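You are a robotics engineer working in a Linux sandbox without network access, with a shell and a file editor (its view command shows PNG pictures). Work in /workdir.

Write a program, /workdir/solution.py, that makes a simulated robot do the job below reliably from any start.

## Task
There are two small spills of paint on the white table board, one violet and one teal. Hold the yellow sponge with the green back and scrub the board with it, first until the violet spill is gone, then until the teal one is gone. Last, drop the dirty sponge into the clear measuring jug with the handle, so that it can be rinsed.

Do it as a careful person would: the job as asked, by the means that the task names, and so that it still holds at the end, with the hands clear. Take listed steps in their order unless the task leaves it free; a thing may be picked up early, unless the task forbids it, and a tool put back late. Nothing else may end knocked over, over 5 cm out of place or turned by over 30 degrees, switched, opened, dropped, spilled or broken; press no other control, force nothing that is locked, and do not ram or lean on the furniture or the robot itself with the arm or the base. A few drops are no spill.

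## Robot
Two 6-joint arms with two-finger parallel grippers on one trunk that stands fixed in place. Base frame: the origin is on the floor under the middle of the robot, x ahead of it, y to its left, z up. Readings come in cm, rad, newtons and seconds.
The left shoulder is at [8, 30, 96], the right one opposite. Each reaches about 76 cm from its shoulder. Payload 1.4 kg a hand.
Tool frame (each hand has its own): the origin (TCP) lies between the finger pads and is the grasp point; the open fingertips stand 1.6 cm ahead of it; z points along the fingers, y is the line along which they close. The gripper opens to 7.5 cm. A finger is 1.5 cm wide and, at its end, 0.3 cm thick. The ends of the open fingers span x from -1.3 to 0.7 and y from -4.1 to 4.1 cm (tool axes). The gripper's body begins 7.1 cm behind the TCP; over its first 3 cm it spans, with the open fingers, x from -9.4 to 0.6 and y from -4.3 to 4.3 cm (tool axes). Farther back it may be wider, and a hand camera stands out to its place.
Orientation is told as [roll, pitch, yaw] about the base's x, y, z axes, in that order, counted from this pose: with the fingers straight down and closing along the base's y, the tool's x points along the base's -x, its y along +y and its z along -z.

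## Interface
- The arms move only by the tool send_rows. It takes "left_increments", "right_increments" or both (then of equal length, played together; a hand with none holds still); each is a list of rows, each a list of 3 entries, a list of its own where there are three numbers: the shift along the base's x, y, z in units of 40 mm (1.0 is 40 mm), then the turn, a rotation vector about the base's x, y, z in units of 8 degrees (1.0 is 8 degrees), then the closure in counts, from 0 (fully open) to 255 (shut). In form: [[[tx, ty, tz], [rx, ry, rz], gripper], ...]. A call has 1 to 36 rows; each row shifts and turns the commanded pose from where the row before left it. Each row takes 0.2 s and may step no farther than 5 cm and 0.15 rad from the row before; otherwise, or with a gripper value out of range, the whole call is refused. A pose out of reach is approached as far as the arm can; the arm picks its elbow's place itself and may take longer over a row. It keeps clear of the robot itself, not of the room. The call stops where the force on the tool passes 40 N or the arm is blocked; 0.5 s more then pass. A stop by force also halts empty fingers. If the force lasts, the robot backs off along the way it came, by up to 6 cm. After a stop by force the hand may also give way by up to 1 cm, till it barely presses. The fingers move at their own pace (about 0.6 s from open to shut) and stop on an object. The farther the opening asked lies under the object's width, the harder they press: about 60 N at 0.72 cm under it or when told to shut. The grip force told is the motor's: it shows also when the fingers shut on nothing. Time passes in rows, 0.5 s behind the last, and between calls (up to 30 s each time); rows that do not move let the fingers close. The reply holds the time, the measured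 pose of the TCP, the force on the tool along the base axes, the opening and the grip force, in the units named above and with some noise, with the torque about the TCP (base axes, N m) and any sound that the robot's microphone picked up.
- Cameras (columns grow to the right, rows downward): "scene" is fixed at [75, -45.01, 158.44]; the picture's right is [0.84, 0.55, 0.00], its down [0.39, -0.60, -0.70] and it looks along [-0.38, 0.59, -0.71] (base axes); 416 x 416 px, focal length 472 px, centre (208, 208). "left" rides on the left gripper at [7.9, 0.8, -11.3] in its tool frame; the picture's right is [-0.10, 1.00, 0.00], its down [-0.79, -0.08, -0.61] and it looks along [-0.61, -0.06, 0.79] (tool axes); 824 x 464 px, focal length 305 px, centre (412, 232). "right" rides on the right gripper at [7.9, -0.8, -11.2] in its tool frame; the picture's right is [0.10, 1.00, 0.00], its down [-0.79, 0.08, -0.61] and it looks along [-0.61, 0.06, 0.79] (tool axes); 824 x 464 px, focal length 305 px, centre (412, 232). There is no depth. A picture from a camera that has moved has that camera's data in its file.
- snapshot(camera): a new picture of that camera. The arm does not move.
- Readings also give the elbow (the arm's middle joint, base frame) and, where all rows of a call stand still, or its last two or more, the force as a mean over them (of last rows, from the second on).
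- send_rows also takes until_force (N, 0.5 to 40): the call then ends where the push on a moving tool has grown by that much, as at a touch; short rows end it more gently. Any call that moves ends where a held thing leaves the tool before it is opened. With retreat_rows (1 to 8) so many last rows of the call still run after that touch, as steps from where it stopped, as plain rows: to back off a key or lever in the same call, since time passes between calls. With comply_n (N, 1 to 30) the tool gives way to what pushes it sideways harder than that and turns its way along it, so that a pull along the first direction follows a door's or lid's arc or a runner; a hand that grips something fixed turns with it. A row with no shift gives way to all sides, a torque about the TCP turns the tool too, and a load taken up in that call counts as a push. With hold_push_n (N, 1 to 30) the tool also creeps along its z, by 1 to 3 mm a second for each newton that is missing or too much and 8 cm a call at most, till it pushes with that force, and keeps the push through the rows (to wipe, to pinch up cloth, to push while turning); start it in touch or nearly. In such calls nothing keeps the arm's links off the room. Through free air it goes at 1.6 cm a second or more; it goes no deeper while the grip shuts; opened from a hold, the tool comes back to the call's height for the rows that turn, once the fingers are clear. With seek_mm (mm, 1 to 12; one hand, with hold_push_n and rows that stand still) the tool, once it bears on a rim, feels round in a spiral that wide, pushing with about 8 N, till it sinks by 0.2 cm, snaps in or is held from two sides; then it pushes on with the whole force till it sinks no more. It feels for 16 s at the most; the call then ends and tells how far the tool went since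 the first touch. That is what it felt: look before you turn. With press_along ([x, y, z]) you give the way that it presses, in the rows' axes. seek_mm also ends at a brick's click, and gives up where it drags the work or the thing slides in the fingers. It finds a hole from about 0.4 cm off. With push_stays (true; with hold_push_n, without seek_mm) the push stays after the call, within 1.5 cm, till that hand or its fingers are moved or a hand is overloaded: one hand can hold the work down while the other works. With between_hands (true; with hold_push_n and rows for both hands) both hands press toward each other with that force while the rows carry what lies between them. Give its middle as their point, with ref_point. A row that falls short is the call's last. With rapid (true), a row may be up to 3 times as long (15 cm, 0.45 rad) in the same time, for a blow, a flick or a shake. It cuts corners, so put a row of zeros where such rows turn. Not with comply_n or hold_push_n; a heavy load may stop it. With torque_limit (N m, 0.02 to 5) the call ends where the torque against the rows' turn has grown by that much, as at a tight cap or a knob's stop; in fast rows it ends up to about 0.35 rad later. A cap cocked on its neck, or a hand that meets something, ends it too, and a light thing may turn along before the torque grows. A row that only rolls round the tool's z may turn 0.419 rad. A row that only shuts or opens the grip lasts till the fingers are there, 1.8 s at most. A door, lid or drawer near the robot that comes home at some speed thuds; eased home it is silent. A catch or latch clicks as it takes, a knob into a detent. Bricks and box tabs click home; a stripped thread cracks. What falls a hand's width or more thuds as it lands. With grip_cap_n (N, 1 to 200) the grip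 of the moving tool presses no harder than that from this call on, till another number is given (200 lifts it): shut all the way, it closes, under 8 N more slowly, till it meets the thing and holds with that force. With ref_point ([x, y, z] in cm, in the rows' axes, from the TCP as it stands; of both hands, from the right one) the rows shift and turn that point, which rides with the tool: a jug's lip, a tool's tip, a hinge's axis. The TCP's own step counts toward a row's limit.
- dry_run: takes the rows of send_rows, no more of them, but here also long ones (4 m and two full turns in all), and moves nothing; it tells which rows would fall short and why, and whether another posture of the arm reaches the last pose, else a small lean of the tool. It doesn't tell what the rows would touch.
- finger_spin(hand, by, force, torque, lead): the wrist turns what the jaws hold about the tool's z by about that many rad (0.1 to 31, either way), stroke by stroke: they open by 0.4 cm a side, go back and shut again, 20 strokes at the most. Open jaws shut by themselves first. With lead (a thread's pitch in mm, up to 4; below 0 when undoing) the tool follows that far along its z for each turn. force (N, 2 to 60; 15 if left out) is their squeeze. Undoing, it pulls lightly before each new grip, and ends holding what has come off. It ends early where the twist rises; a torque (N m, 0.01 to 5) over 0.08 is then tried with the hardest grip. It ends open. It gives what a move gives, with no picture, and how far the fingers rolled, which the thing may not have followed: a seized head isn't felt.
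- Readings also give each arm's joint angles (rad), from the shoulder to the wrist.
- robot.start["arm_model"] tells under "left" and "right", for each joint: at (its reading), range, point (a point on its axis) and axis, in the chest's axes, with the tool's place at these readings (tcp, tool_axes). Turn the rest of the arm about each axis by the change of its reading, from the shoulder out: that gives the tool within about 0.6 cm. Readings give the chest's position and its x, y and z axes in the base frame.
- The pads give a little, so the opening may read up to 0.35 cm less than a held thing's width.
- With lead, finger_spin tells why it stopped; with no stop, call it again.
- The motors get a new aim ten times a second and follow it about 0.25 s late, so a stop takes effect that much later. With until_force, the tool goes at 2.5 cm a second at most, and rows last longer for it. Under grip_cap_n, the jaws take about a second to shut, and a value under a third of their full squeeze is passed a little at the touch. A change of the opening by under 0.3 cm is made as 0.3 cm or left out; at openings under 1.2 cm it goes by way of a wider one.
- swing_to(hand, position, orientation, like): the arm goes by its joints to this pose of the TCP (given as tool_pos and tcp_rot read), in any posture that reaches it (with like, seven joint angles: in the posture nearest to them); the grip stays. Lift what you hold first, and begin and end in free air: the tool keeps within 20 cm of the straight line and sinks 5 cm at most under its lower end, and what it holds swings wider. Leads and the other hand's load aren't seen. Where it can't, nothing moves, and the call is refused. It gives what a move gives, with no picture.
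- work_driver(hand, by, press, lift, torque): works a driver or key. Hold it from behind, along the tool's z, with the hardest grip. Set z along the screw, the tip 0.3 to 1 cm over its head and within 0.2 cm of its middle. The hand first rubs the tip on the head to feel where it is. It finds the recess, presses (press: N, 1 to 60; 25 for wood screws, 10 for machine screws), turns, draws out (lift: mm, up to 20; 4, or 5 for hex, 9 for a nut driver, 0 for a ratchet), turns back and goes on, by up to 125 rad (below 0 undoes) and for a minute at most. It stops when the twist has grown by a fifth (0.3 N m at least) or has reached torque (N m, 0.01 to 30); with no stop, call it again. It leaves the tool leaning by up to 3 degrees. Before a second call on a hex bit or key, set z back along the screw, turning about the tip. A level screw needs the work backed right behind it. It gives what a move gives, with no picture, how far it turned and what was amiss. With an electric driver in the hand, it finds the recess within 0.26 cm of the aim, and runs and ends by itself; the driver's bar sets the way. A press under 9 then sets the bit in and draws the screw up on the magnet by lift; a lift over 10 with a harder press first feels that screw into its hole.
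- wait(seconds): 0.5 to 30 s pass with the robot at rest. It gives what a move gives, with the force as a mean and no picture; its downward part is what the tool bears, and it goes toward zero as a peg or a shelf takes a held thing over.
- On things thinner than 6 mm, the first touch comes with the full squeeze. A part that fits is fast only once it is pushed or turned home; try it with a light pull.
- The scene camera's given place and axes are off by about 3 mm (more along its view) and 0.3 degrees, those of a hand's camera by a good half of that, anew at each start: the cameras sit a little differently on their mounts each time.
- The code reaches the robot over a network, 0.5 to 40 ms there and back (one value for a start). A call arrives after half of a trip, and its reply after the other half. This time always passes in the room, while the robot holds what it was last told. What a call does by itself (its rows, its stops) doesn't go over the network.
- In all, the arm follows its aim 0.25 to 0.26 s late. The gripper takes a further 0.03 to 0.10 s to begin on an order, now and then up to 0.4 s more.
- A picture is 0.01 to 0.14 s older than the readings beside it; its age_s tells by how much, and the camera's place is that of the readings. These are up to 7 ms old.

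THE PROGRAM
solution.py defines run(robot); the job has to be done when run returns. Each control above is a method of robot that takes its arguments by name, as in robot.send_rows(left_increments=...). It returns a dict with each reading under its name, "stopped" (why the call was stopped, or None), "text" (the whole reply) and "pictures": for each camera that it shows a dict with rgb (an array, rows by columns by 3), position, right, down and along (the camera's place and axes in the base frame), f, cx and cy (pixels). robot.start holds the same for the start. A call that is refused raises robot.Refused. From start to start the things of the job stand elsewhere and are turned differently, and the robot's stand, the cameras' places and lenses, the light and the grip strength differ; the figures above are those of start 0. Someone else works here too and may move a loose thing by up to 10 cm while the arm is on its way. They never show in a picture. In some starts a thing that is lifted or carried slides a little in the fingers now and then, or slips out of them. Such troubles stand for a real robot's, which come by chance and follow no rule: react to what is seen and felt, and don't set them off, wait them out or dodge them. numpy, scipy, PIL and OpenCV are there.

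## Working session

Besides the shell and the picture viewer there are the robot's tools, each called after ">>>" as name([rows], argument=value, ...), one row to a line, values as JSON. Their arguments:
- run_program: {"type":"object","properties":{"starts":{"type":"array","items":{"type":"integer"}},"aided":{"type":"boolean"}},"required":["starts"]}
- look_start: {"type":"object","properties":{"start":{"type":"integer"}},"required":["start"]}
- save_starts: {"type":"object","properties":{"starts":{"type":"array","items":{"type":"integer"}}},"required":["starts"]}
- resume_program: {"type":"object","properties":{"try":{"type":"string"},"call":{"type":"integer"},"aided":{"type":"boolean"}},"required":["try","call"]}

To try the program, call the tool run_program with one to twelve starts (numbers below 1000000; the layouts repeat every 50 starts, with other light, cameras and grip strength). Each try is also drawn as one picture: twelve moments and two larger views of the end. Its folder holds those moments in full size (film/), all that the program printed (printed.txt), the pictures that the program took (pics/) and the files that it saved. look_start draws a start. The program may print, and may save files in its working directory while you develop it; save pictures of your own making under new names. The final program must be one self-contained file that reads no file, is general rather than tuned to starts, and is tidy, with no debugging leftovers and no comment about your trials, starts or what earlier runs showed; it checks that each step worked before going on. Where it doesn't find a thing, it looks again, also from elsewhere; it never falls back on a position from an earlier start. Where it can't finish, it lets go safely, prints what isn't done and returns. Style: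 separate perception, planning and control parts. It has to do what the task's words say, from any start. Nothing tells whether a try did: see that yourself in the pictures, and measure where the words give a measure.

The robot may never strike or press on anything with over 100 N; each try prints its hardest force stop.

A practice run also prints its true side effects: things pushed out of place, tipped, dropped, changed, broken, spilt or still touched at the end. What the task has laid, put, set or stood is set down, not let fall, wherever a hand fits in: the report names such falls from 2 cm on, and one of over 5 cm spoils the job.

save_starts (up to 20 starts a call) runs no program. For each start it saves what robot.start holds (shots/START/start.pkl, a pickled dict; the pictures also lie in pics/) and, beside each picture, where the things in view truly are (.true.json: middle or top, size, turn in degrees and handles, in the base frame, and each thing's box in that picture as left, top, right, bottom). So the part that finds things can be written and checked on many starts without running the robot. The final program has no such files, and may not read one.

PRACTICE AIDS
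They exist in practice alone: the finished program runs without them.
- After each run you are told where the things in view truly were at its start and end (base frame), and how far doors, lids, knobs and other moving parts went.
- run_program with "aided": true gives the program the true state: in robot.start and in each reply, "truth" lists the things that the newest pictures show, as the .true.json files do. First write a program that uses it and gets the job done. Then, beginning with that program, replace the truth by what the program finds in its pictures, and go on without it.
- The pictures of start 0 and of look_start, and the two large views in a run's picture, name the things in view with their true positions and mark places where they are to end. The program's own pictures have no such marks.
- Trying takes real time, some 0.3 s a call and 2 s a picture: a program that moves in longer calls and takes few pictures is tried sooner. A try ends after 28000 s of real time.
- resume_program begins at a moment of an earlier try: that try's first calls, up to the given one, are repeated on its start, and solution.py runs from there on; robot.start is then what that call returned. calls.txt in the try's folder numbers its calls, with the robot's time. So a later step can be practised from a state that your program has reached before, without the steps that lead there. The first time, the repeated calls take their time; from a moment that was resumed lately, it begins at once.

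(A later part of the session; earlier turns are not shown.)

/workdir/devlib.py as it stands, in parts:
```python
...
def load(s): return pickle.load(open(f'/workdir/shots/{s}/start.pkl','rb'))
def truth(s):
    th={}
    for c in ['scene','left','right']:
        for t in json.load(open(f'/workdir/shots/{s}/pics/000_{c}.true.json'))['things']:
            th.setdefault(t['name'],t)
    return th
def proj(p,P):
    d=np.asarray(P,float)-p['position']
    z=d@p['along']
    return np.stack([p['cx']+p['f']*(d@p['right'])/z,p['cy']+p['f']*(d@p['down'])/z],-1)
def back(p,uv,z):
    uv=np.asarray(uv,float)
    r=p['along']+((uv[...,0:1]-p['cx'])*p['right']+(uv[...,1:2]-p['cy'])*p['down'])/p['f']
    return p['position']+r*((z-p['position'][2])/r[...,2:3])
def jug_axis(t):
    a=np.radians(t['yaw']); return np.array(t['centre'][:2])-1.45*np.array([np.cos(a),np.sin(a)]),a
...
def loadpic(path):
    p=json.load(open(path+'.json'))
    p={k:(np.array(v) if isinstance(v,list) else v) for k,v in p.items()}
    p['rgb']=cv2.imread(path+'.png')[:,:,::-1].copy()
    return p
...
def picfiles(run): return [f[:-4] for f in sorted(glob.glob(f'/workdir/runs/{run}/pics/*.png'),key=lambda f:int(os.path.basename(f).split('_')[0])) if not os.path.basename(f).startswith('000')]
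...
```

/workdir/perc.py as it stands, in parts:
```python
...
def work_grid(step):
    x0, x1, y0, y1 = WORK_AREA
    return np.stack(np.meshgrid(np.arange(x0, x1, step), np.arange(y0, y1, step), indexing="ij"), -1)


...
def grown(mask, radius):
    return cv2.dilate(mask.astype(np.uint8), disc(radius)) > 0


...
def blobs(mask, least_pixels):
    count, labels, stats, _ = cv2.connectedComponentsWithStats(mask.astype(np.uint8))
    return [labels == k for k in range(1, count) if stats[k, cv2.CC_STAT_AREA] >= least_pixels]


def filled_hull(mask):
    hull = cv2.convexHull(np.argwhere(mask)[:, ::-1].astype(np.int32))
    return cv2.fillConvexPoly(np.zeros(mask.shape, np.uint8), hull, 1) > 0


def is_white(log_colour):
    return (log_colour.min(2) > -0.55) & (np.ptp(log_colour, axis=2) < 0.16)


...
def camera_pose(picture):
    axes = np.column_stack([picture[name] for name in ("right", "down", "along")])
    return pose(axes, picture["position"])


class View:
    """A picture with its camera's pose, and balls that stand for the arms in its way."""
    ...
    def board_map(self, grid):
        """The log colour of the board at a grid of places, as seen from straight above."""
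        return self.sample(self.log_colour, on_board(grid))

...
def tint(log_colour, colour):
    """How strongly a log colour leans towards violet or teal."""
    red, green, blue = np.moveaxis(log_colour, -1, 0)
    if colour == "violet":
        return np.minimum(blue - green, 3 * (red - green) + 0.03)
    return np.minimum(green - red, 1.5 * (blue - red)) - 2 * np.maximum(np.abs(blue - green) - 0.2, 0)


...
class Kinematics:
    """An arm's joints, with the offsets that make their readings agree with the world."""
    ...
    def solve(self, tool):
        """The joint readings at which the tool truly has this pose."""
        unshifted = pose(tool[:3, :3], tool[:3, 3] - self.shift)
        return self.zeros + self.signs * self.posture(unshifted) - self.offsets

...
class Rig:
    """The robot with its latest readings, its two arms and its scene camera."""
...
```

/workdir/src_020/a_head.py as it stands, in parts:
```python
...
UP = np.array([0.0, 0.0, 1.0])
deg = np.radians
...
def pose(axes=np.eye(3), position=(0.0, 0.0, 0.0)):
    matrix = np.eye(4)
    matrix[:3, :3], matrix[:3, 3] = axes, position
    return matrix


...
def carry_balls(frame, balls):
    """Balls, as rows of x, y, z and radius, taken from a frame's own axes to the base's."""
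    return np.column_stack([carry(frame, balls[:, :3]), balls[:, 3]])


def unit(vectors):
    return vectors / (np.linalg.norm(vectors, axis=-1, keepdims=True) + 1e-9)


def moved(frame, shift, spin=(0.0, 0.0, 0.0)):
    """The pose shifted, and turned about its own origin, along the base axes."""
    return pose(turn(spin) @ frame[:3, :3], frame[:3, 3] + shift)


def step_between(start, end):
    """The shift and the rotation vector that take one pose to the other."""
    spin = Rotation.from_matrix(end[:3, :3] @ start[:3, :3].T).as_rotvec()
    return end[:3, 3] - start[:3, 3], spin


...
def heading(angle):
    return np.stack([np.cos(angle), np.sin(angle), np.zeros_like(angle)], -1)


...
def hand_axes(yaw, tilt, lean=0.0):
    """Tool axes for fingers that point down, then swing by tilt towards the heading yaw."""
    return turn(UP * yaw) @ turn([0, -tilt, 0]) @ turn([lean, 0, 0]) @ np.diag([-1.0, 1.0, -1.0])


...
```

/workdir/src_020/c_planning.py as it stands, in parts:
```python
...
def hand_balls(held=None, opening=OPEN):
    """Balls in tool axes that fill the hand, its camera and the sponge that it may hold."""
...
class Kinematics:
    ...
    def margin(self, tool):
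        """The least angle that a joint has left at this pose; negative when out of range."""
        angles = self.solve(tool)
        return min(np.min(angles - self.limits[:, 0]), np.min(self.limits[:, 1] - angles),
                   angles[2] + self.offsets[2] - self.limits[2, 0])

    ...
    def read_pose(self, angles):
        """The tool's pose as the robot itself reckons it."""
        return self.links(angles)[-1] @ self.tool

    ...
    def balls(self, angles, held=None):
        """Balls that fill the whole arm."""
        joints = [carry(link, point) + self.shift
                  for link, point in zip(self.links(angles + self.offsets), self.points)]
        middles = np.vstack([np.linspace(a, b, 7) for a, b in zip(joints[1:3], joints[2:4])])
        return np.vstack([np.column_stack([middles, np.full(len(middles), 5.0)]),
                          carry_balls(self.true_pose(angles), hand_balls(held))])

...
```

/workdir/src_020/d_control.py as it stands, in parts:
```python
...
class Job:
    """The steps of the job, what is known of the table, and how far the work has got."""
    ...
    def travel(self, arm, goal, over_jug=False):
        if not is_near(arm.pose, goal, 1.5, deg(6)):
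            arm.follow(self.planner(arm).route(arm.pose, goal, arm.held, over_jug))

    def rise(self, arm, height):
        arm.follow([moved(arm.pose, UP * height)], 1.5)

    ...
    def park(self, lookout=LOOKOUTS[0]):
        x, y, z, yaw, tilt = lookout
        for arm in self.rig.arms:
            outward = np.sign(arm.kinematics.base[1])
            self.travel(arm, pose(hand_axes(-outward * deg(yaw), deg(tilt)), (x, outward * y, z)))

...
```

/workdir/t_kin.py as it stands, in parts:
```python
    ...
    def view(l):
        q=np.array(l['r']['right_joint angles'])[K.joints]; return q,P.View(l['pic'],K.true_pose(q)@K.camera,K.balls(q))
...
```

```bash
cd /workdir && cat > t_beam.py <<'E'
from devlib import *
import sys
x0,x1,yh,z0,z1=[float(a) for a in sys.argv[1:6]]
ims=[]
for s in (27,177,25,125,3,6):
    p=load(s)['pictures']['scene']; im=cv2.resize(p['rgb'][:,:,::-1],None,fx=1.5,fy=1.5,interpolation=cv2.INTER_CUBIC)
    im=np.clip(im.astype(float)**0.7*5.3,0,255).astype(np.uint8)
    C=np.array([[x,y,z] for x in(x0,x1) for y in(-yh,yh) for z in(z0,z1)])
    uv=proj(p,C)*1.5
    for i in range(8):
        for j in range(i):
            if bin(i^j).count('1')==1: cv2.line(im,tuple(uv[i].round().astype(int).tolist()),tuple(uv[j].round().astype(int).tolist()),(0,255,0),1)
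    ims.append(im)
cv2.imwrite('tmp/m.png',np.vstack([np.hstack(ims[:3]),np.hstack(ims[3:])]))
E
python3 - <<'E'
import sys; sys.path.insert(0,'/workdir')
from devlib import *
np.set_printoptions(precision=1,suppress=True)
def ray(s,uv):
    p=load(s)['pictures']['scene']; r=p['along']+((uv[0]-p['cx'])*p['right']+(uv[1]-p['cy'])*p['down'])/p['f']; return np.array(p['position']),r/np.linalg.norm(r)
def tri(obs):
    A=np.zeros((3,3));b=np.zeros(3)
    for s,uv in obs:
        o,r=ray(s,np.array(uv)/1.5); M=np.eye(3)-np.outer(r,r); A+=M;b+=M@o
    return np.linalg.solve(A,b)
print(tri([(27,(354,242)),(20,(1378-1248,190)),(25,(765-624,152))]), tri([(27,(356,272)),(20,(1379-1248,215))]), tri([(27,(502,208)),(25,(822-624,82))]))
E
python3 t_beam.py -4 16 42 84.5 89.5
```

```text
[ 17.5 -41.4  87.5] [ 16.7 -42.8  80. ] [ -6.1 -42.2  86.4]
```

View /workdir/tmp/m.png

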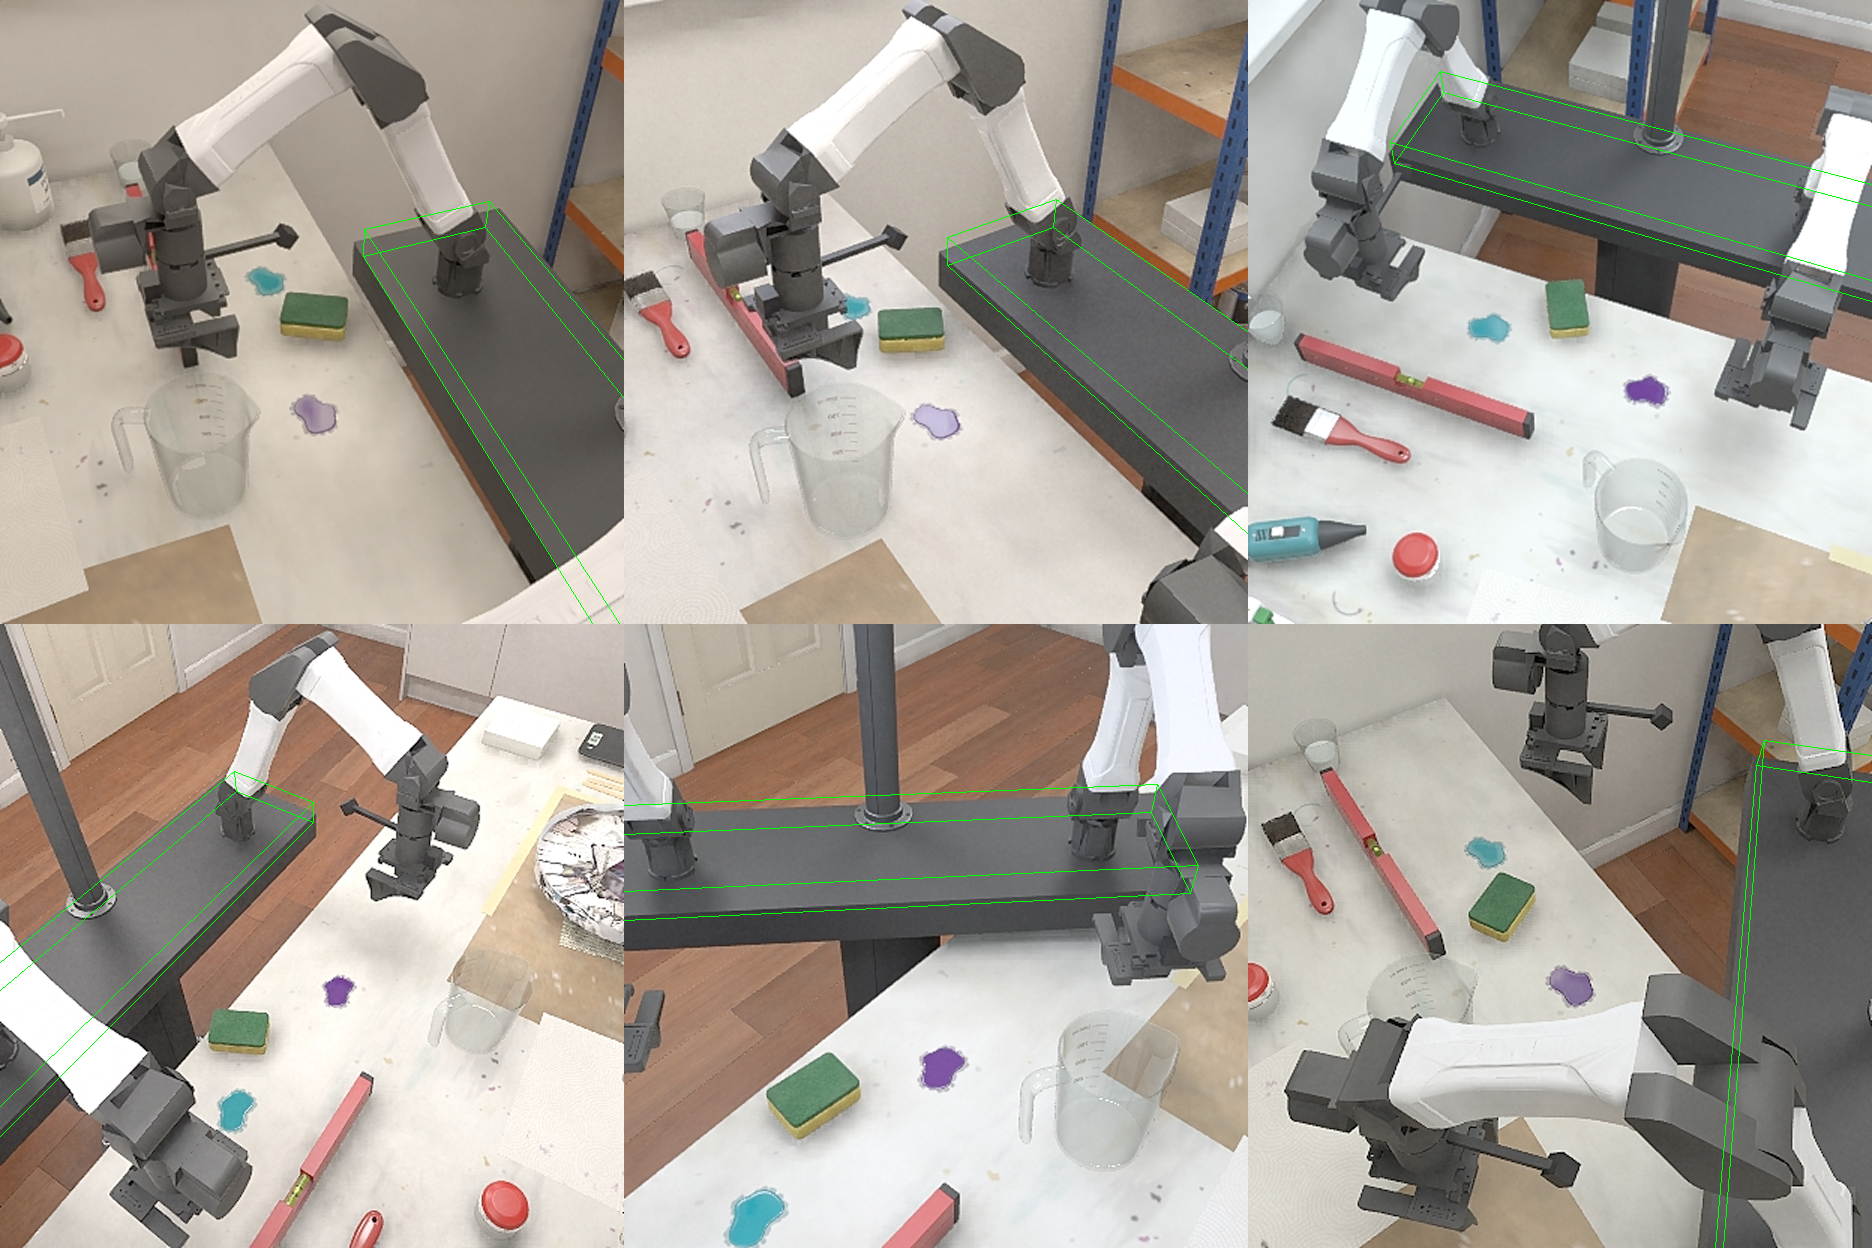

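```bash
cd /workdir && cat > tmp/exp.py <<'E'

def run(robot):
    import pickle
    job = Job(robot)
    for arm in job.rig.arms: job.rise(arm, 14.0)
    job.park()
    rng = np.random.default_rng(int(np.asarray(robot.start['pictures']['scene']['rgb']).sum()))
    arm = job.rig.arms[int(robot.start['pictures']['scene']['position'][0] > 60)]
    k = arm.kinematics; sg = np.sign(k.base[1])
    job.travel(arm, pose(hand_axes(0.0, 0.0), (45, 30 * sg, 100)))
    def clear(T):
        b = carry_balls(T, hand_balls())
        d1 = np.linalg.norm(np.maximum(np.abs(b[:, :3] - [4, 0, 82.5]) - [12, 42, 2.5], 0), axis=1) - b[:, 3]
        o = k.balls(k.solve(T))[:7]; o = np.vstack([o, [[*k.base[:2], z, 4] for z in (86, 89, 92)]])
        return min(d1.min(), (cdist(b[:, :3], o[:, :3]) - b[:, 3:] - o[:, 3]).min())
    out = []
    while len(out) < 700:
        p = np.array([rng.uniform(16, 42), sg * rng.uniform(0, 58), 77 + 30 * rng.random() ** 1.5])
        bearing = np.arctan2(p[1] - k.base[1], p[0] - k.base[0])
        T = pose(hand_axes(bearing + deg(rng.uniform(-110, 110) * rng.random() ** 0.5), deg(rng.uniform(-25, 60)), deg(rng.uniform(-15, 15))), p)
        if k.margin(T) < 0.08: continue
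        c = clear(T)
        if not (-2.5 < c < 4.5 or (0 < c < 12 and rng.random() < 0.15)): continue
        a = k.read_pose(arm.angles); m = moved(T, 14 * unit(heading(bearing) + [1, 0, 0]) + UP * 3)
        if k.margin(m) < 0.03: continue
        rows = [[(s / 4).tolist(), (r / deg(8)).tolist(), 0] for s, r in (step_between(a, m), step_between(m, T))]
        r = robot.dry_run(**{arm.side + '_increments': rows})
        out.append((arm.side, T, c, r['text']))
    pickle.dump(out, open('probe.pkl', 'wb'))
    print(arm.side, sum('every row' in o[3] for o in out))
E
cat src/a_head.py src/b_perception.py src/c_planning.py src/d_control.py tmp/exp.py > solution.py
```

```text
(no output)
```

>>> run_program(starts=[27,0], aided=true)

```text
start 27: the program ran to its end; ended at 40 s after 705 calls; force stops 0; side effects: none; picture: runs/024_start27/film.png
truly, at the start (base frame, cm): sponge middle [24.2, -38.4, 77.6]; measuring jug middle [47.9, -16.3, 83.2], turned -22.0 degrees; spirit level middle [43.5, -56.0, 78.6], turned -90.0 degrees; paint tray middle [67.5, 30.0, 81.1], turned to 0.0 degrees (shut 0.0, open 360.0); turntable middle [67.2, 29.9, 77.9], turned -90.0 degrees; dial middle [68.0, -43.0, 80.8], turned to 0.0 degrees (shut 0.0, open 355.0); cream grip mat middle [69.8, 27.0, 76.2], turned -80.0 degrees; wet bloom painting middle [72.2, 27.7, 83.6], turned -115.0 degrees; timer middle [68.0, -43.0, 77.7], turned -90.0 degrees; flat brush middle [54.0, -63.0, 76.8], turned -90.0 degrees; magenta-tipped stir stick middle [56.5, 63.5, 76.1], turned -4.0 degrees; paper towel middle [77.7, -19.6, 76.0], its own corners [[62.7, -6.7, 76.1], [64.9, -34.6, 76.0], [92.7, -32.4, 76.0], [90.5, -4.6, 76.1]], 100% lying open; violet-tipped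 stir stick middle [57.0, 66.5, 76.1], turned 2.0 degrees; black-tipped stir stick middle [56.0, 69.7, 76.1], turned -1.0 degrees
truly, at the end (base frame, cm): sponge middle [24.2, -38.4, 77.6]; measuring jug middle [47.9, -16.3, 83.2], turned -22.0 degrees; spirit level middle [43.5, -56.0, 78.6], turned -90.0 degrees; dial middle [68.0, -43.0, 80.8], turned to 0.0 degrees (shut 0.0, open 355.0); timer middle [68.0, -43.0, 77.7], turned -90.0 degrees; flat brush middle [54.0, -63.0, 76.8], turned -90.0 degrees; paper towel middle [77.7, -19.6, 76.0], its own corners [[62.7, -6.7, 76.1], [64.9, -34.6, 76.0], [92.7, -32.4, 76.0], [90.5, -4.6, 76.1]], 100% lying open
truly, parts that move: paint tray turns from 0 (shut) to 360 (open) degrees: 0 at the start, 0 to 0 on the way, 0 at the end; dial turns from 0 (shut) to 355 (open) degrees: 0 at the start, 0 to 0 on the way, 0 at the end
right 500

start 0: the program ran to its end; ended at 22 s after 705 calls; force stops 0; side effects: none; picture: runs/024_start0/film.png
truly, at the start (base frame, cm): sponge middle [45.1, -10.6, 77.6]; measuring jug middle [54.5, 22.4, 83.2], turned 75.0 degrees; paper towel middle [72.3, 44.7, 76.0], its own corners [[52.6, 43.1, 76.1], [73.9, 25.0, 76.0], [92.0, 46.2, 76.0], [70.8, 64.3, 76.1]], 100% lying open; spirit level middle [73.9, -5.3, 78.6], turned -45.0 degrees; dial middle [82.0, 21.2, 80.8], turned to 0.0 degrees (shut 0.0, open 355.0); timer middle [82.0, 21.2, 77.7], turned -45.0 degrees; cream grip mat middle [33.8, 72.0, 76.2], turned -35.0 degrees; paint tray middle [30.0, 72.5, 81.1], turned to 0.0 degrees (shut 0.0, open 360.0); wet bloom painting middle [35.0, 74.1, 83.6], turned -70.0 degrees
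truly, at the end (base frame, cm): sponge middle [45.1, -10.6, 77.6]; measuring jug middle [54.5, 22.4, 83.2], turned 75.0 degrees; paper towel middle [72.3, 44.7, 76.0], its own corners [[52.6, 43.1, 76.1], [73.9, 25.0, 76.0], [92.0, 46.2, 76.0], [70.8, 64.3, 76.1]], 100% lying open
truly, parts that move: dial turns from 0 (shut) to 355 (open) degrees: 0 at the start, 0 to 0 on the way, 0 at the end; paint tray turns from 0 (shut) to 360 (open) degrees: 0 at the start, 0 to 0 on the way, 0 at the end
left 480
```

```bash
cd /workdir && cat > t_body.py <<'E'
import pickle,re,collections
from devlib import *
import perc as P
from scipy.spatial.distance import cdist
np.set_printoptions(precision=1,suppress=True,linewidth=170)
D=pickle.load(open('runs/024_start27/probe.pkl','rb'))+pickle.load(open('runs/024_start0/probe.pkl','rb'))
print(collections.Counter(re.sub(r'\[.*?\]|-?\d+\.\d+','#',d[3].split(': ',1)[-1]) for d in D).most_common(12))
K={s:P.Kinematics(load(0),s) for s in('left','right')}
rows=[]
for side,T,c,t in D:
    k=K[side]; b=P.carry_balls(T,P.hand_balls())
    d1=np.linalg.norm(np.maximum(np.abs(b[:,:3]-[4,0,82.5])-[12,42,2.5],0),axis=1)-b[:,3]
    ua=k.balls(k.solve(T))[:7]; base=np.array([[*k.base[:2],z,4] for z in(86,89,92)])
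    f=lambda o:(cdist(b[:,:3],o[:,:3])-b[:,3:]-o[:,3]).min(1)
    d2,d3=f(ua),f(base)
    sh=re.findall(r'short by ([\d.]+) cm and ([\d.]+) rad',t)
    ok='every row' in t
    rows.append((ok,d1.min(),d2.min(),d3.min(),d1.argmin(),d2.argmin(),d3.argmin(),float(sh[-1][0]) if sh else 0,'row 1' in t, 'no clear posture' in t,k.solve(T)[2]))
R=np.array(rows,float); np.save('tmp/body.npy',R)
for j,n in((1,'beam'),(2,'upper'),(3,'base')):
    m=np.delete(R[:,1:4],j-1,1).min(1)>(2.0 if j!=3 else 0.5)
    print(n,[(lo,int((s:=m&(R[:,j]>=lo)&(R[:,j]<lo+.5)).sum()),int((R[s,0]==0).sum())) for lo in np.arange(-2.5,5,.5).tolist()])
bad=R[(R[:,0]==0)&(R[:,1:4].min(1)>1.5)]; print(len(bad)); print(bad[:25])
E
python3 t_body.py
```

```text
[('every row is in reach', 980), ("row 2 (row 2: the arm would meet the robot's body; short by # cm and # rad; no clear posture reaches the last pose from here; it does with the tool turned by # rad about the base axes)", 240), ("row 2 (row 2: the arm would meet the robot's body; short by # cm and # rad; no clear posture reaches the last pose from here)", 173), ("row 1, 2 (row 1: the arm would meet the robot's body; short by # cm and # rad; no clear posture reaches the last pose from here)", 4), ("row 2 (row 2: the arm would meet the robot's body; short by # cm and # rad; another posture of the arm reaches the last pose)", 2), ("row 1, 2 (row 1: the arm would meet the robot's body; short by # cm and # rad; no clear posture reaches the last pose from here; it does with the tool turned by # rad about the base axes)", 1)]
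beam [(-2.5, 60, 60), (-2.0, 73, 73), (-1.5, 75, 74), (-1.0, 47, 47), (-0.5, 38, 29), (0.0, 46, 20), (0.5, 49, 9), (1.0, 54, 4), (1.5, 53, 0), (2.0, 54, 0), (2.5, 73, 0), (3.0, 54, 0), (3.5, 72, 0), (4.0, 81, 0), (4.5, 20, 0)]
upper [(-2.5, 4, 4), (-2.0, 5, 5), (-1.5, 12, 9), (-1.0, 6, 0), (-0.5, 8, 1), (0.0, 16, 0), (0.5, 23, 0), (1.0, 31, 0), (1.5, 23, 0), (2.0, 30, 0), (2.5, 33, 0), (3.0, 39, 0), (3.5, 42, 0), (4.0, 36, 0), (4.5, 12, 0)]
base [(-2.5, 0, 0), (-2.0, 1, 1), (-1.5, 0, 0), (-1.0, 0, 0), (-0.5, 0, 0), (0.0, 0, 0), (0.5, 0, 0), (1.0, 1, 1), (1.5, 4, 0), (2.0, 1, 0), (2.5, 7, 0), (3.0, 7, 0), (3.5, 14, 1), (4.0, 12, 1), (4.5, 17, 0)]
0
[]
```

```bash
cd /workdir && cat >> devlib.py <<'E'
def stand(s):
    """2x2 rotation and shift taking table coordinates (those of start 20) to the base frame of start s"""
    ref={'spirit level':(53.5,-21.0,-90),'paper towel':(87.7,15.4,None),'paint tray':(77.5,65.0,None),'dial':(78,-8,None)}
    th=truth(s); a=0.0 if s%50 in (20,25,27) else np.pi/4
    if 'spirit level' in th: a=np.radians(th['spirit level']['yaw']+90)
    R=np.array([[np.cos(a),-np.sin(a)],[np.sin(a),np.cos(a)]])
    for n,v in ref.items():
        if n in th: return R,np.array(th[n]['centre'][:2])-R@np.array(v[:2])
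def spills(s):
    R,t=stand(s); return [R@np.array(v)+t for v in ((40.0,12.8),(38.0,-15.2))]
E
cat > t_lay.py <<'E'
from devlib import *
np.set_printoptions(precision=1,suppress=True,linewidth=170)
S=sorted(int(os.path.basename(x)) for x in glob.glob('shots/*'))
for z in (76,82,86,90,95):
    D=[];O=[]
    for s in S:
        p=load(s)['pictures']['scene']; th=truth(s); c=back(p,[p['cx'],p['cy']],z)[:2]
        X=np.array([th['sponge']['centre'][:2],jug_axis(th['measuring jug'])[0]]+spills(s))
        D.append(np.linalg.norm(X-c,axis=1).max()); O.append(X.mean(0)-c)
    print(z,np.percentile(D,[50,90,100]),np.mean(O,0),np.std(O,0))
for s in range(32):
    R,t=stand(s); th=truth(s); c=np.array(th['sponge']['corners'])[:,:2]; e=[c[1]-c[0],c[2]-c[1]]; e=max(e,key=np.linalg.norm); e=R.T@e
    print(s,'stand',round(np.degrees(np.arctan2(R[1,0],R[0,0]))),-R.T@t,'sponge',R.T@(th['sponge']['centre'][:2]-t),round(np.degrees(np.arctan(e[1]/e[0]))),'jug',R.T@(jug_axis(th['measuring jug'])[0]-t))
E
python3 t_lay.py
```

```text
76 [41.  45.9 56.3] [20.3 -0.3] [ 7.6 12.2]
82 [35.1 40.2 46.4] [15.9 -1.7] [5.7 8.5]
86 [30.6 36.7 39.9] [13.  -2.6] [4.6 6.1]
90 [27.9 33.2 35.7] [10.1 -3.5] [3.7 4. ]
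95 [26.9 29.8 32.9] [ 6.5 -4.7] [3.4 2.8]
0 stand 45 [ 5. 35.] sponge [29.4 -4.4] -71 jug [58.1 11.6]
1 stand 45 [15. 45.] sponge [40.7 -0.4] -8 jug [62.8 12.3]
2 stand 45 [ 9.9 35. ] sponge [35.3  1.6] 10 jug [57.2  8.3]
3 stand 45 [ 9.9 35. ] sponge [32.  -0.8] 82 jug [59.9 17.5]
4 stand 45 [15. 40.] sponge [42.4  0.1] 39 jug [58.8 16.2]
5 stand 45 [10. 40.] sponge [41.1 -3.2] -81 jug [56.9 17.4]
6 stand 45 [15. 40.] sponge [41.8 -3. ] 29 jug [60.5 11.8]
7 stand 45 [ 5. 40.] sponge [28.7 -6.6] 80 jug [54.6  9.9]
8 stand 45 [10. 45.] sponge [31.1 -3.8] -22 jug [58.2 13.4]
9 stand 45 [ 5. 45.] sponge [31.1  4.3] -84 jug [66.2  4.4]
10 stand 45 [ 5. 35.] sponge [29.7 -4. ] -16 jug [59.6  9.4]
11 stand 45 [ 5. 45.] sponge [31.6  0.8] -65 jug [55.8 15.9]
12 stand 45 [ 5. 35.] sponge [29.  6.] -3 jug [58.5 14.1]
13 stand 45 [ 9.9 35. ] sponge [36.1 -3.3] 68 jug [61.4 13.8]
14 stand 45 [ 9.9 35. ] sponge [41.1 -1.3] 35 jug [64.7  1.8]
15 stand 45 [ 9.9 35. ] sponge [37.3 -3.8] -26 jug [64.   9.3]
16 stand 45 [ 9.9 35. ] sponge [44.1 -3.1] 73 jug [57.3 13.8]
17 stand 45 [10. 45.] sponge [31.9 -0.3] 48 jug [64.8 15.8]
18 stand 45 [ 5. 40.] sponge [43.9  2.3] -14 jug [59.3 12.2]
19 stand 45 [10. 40.] sponge [34.6 -1.1] 84 jug [65.7  8.3]
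20 stand 0 [0. 0.] sponge [30.1 -1.9] -76 jug [57.2 19.1]
21 stand 45 [10. 40.] sponge [36.  -3.4] -21 jug [64.5  7.6]
22 stand 45 [15. 45.] sponge [37.2 -1.7] -72 jug [55.9 15.4]
23 stand 45 [ 9.9 35. ] sponge [34.1  0.1] 53 jug [63.5  8.2]
24 stand 45 [ 5. 45.] sponge [42.6 -0.9] -85 jug [63.  16.6]
25 stand 0 [0. 0.] sponge [30.8 -4. ] 27 jug [63.6 18.5]
26 stand 45 [10. 40.] sponge [35.3 -0.8] 33 jug [59.2  8.4]
27 stand 0 [10. 35.] sponge [34.2 -3.4] -28 jug [56.6 19.2]
28 stand 45 [ 5. 40.] sponge [29.8 -4.7] 77 jug [61.6 18.3]
29 stand 45 [10. 40.] sponge [37.4 -2.5] -28 jug [53.8 16.8]
30 stand 45 [10. 40.] sponge [33.6  0.1] -37 jug [56.3 17.1]
31 stand 45 [ 5. 40.] sponge [34.4  0.1] 86 jug [62.   8.1]
```

```bash
cd /workdir && cat > t_sp.py <<'E'
# features of spill candidates over a wide area, in start pictures and in first surveys
import sys,pickle,perc as P
from devlib import *
from multiprocessing import Pool
P.WORK_AREA=(14.,92.,-70.,70.)
def cands(view,colour):
    grid=P.work_grid(P.MAP_STEP); board=view.board_map(grid); unseen=np.isnan(board[...,0]); board=np.nan_to_num(board)
    strength,white=P.tint(board,colour),P.is_white(board); tinted=(strength>0.07)&(board.max(2)>-1.6); out=[]
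    for blob in P.blobs(P.grown(tinted,4),400):
        inside=P.filled_hull(blob&tinted); ring=P.grown(inside,12)&~P.grown(inside,5)&~unseen; far=P.grown(inside,24)&~P.grown(inside,12)&~unseen
        area=inside.sum()*P.MAP_STEP**2; c=grid[inside].mean(0); r=np.linalg.norm(grid[inside]-c,axis=1).max()
        if 5<area<70 and ring.any() and white[ring].mean()>0.6 and r<6.5:
            out.append([*c,area,r,white[ring].mean(),white[far].mean() if far.any() else 1,board.mean(2)[ring].std(),tinted[inside].mean(),np.minimum(strength[blob&tinted],0.4).sum(),not unseen[P.grown(inside,3)].any()])
    return out
def one(a):
    s,run=a; d=load(s)
    class R: start=d
    rig=P.Rig(R); V=[]
    if run is None: V=[(n,P.View(p,P.camera_pose(p),rig.balls())) for n,p in d['pictures'].items() if n=='scene']
    else:
        for f in picfiles(run)[1:4]:
            p=loadpic(f); V.append((f.split('_')[-1],P.View(p,P.camera_pose(p),np.zeros((0,4)))))
    o=[]
    for n,v in V:
        for col,t in zip(P.COLOURS,spills(s)):
            for c in cands(v,col): o.append((run or s,n,col,np.linalg.norm(c[:2]-t),*c))
    return o
if __name__=='__main__':
    S=sorted(int(os.path.basename(x)) for x in glob.glob('shots/*'))
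    A=[(s,None) for s in S]+[(int(r.split('start')[1])%50,r[5:]) for r in glob.glob('runs/020_*')+glob.glob('runs/019_*')]
    R=sum(Pool(4).map(one,A),[]); pickle.dump(R,open('tmp/sp.pkl','wb'))
    np.set_printoptions(precision=2,suppress=True,linewidth=170)
    for n,lim in(('scene',3),('hand',9)):
        sel=[r for r in R if (r[1]=='scene')==(n=='scene')]
        T=np.array([r[6:] for r in sel if r[3]<lim and r[-1]],float); print(n,len(T),'area r ring far std fill weight'); print(np.percentile(T,[0,5,50,95,100],axis=0))
        for r in sel:
            if r[3]>=lim: print('  false',r[:3],np.array(r[4:],float))
E
time python3 t_sp.py
```

```text
scene 178 area r ring far std fill weight
[[ 28.01   3.54   1.     1.     0.01   0.19  20.14   1.  ]
 [ 30.01   3.63   1.     1.     0.01   0.78 188.46   1.  ]
 [ 32.29   3.72   1.     1.     0.02   0.95 460.14   1.  ]
 [ 34.92   3.81   1.     1.     0.06   0.96 497.12   1.  ]
 [ 36.45   3.85   1.     1.     0.08   0.96 522.8    1.  ]]
  false (0, 'scene', 'violet') [75.31 -4.65  9.56  3.41  0.62  0.8   0.31  0.17  5.4   0.  ]
  false (9, 'scene', 'violet') [38.23 69.24  7.92  2.73  0.99  1.    0.06  0.58 21.79  0.  ]
  false (25, 'scene', 'teal') [ 80.65 -27.74  65.77   5.96   0.77   0.88   0.36   0.92 902.91   0.  ]
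  false (125, 'scene', 'violet') [68.4  66.06  9.27  3.44  0.72  0.71  0.23  0.67 24.15  1.  ]
  false (200, 'scene', 'violet') [25.92 66.81 13.25  3.7   0.73  0.84  0.27  0.39 20.53  0.  ]
  false (211, 'scene', 'violet') [ 83.65 -21.61  14.94   3.55   0.6    0.62   0.59   0.9   55.39   0.  ]
  false (212, 'scene', 'violet') [60.8   6.24 15.55  4.56  0.76  0.97  0.42  0.82 44.59  0.  ]
  false (217, 'scene', 'violet') [40.18 67.54 21.08  3.58  0.62  0.67  0.27  0.84 73.59  0.  ]
  false ('020_start25', 'scene', 'teal') [ 80.65 -27.74  65.75   5.97   0.75   0.88   0.36   0.92 903.51   0.  ]
  false ('019_start509', 'scene', 'violet') [38.   69.21  8.91  3.09  0.65  0.88  0.28  0.96 39.    1.  ]
hand 67 area r ring far std fill weight
[[ 23.36   3.23   1.     1.     0.     0.65 215.33   1.  ]
 [ 25.49   3.32   1.     1.     0.01   0.91 300.43   1.  ]
 [ 31.43   3.68   1.     1.     0.02   0.95 438.04   1.  ]
 [ 38.77   4.24   1.     1.     0.02   0.96 555.19   1.  ]
 [ 42.1    4.49   1.     1.     0.04   0.97 604.     1.  ]]
  false ('020_start20', 'left', 'violet') [88.65 66.28 24.91  3.88  0.85  0.79  0.21  0.47 44.75  1.  ]
  false ('020_start20', 'left', 'teal') [89.32 53.71  5.08  1.95  0.84  0.71  0.3   0.93 27.84  1.  ]
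  false ('020_start27', 'right', 'violet') [ 49.42 -35.48   5.4    2.38   0.95   1.     0.11   0.43   8.43   0.  ]
  false ('020_start27', 'right', 'teal') [66.92 34.01  8.17  2.14  0.78  0.77  0.33  0.95 40.89  1.  ]
  false ('020_start27', 'left', 'violet') [63.48 22.03 10.82  3.14  0.78  0.81  0.22  0.64 27.75  1.  ]
  false ('020_start27', 'left', 'teal') [75.29  6.69  8.82  2.96  0.68  0.54  0.17  0.96 38.59  1.  ]
  false ('020_start25', 'right', 'teal') [69.24 60.61  5.04  2.02  0.73  0.8   0.31  0.95 21.33  1.  ]
  false ('020_start25', 'right', 'teal') [ 87.77 -47.86  34.13   5.4    0.79   0.58   0.16   0.57 117.66   1.  ]
  false ('020_start25', 'right', 'teal') [ 87.36 -40.65  13.43   3.52   0.86   0.74   0.22   0.82  61.26   1.  ]
  false ('020_start25', 'left', 'violet') [68.14 57.86 33.39  4.63  0.81  0.78  0.3   0.32 45.38  1.  ]
  false ('020_start25', 'left', 'teal') [70.84 47.94  5.56  2.11  0.67  0.55  0.28  0.48 13.75  1.  ]
  false ('020_start22', 'left', 'teal') [ 52.4  -16.88  18.4    3.21   1.     0.96   0.02   0.81 192.1    0.  ]
  false ('019_start514', 'left', 'teal') [ 50.32  -6.21  22.14   3.21   1.     1.     0.01   0.83 256.18   0.  ]
  false ('019_start308', 'left', 'violet') [ 50.15  -9.86  45.56   4.77   1.     1.     0.02   0.94 581.2    1.  ]
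  false ('019_start308', 'left', 'teal') [ 75.33 -39.13  64.06   6.04   1.     1.     0.03   0.96 818.08   1.  ]
  false ('019_start502', 'right', 'violet') [ 39.47  17.28  46.33   4.83   1.     1.     0.02   0.94 665.25   1.  ]
  false ('019_start502', 'left', 'teal') [ 45.98  -4.76  21.11   3.01   1.     1.     0.03   0.95 282.3    1.  ]
  false ('019_start502', 'left', 'teal') [ 88.42   7.4   43.92   5.54   0.7    0.72   0.4    0.86 477.36   1.  ]
  false ('019_start518', 'right', 'teal') [44.33 66.22  5.13  2.25  0.69  0.38  0.31  0.88 23.45  1.  ]
real	0m27.463s
user	0m51.276s
sys	0m2.198s
```

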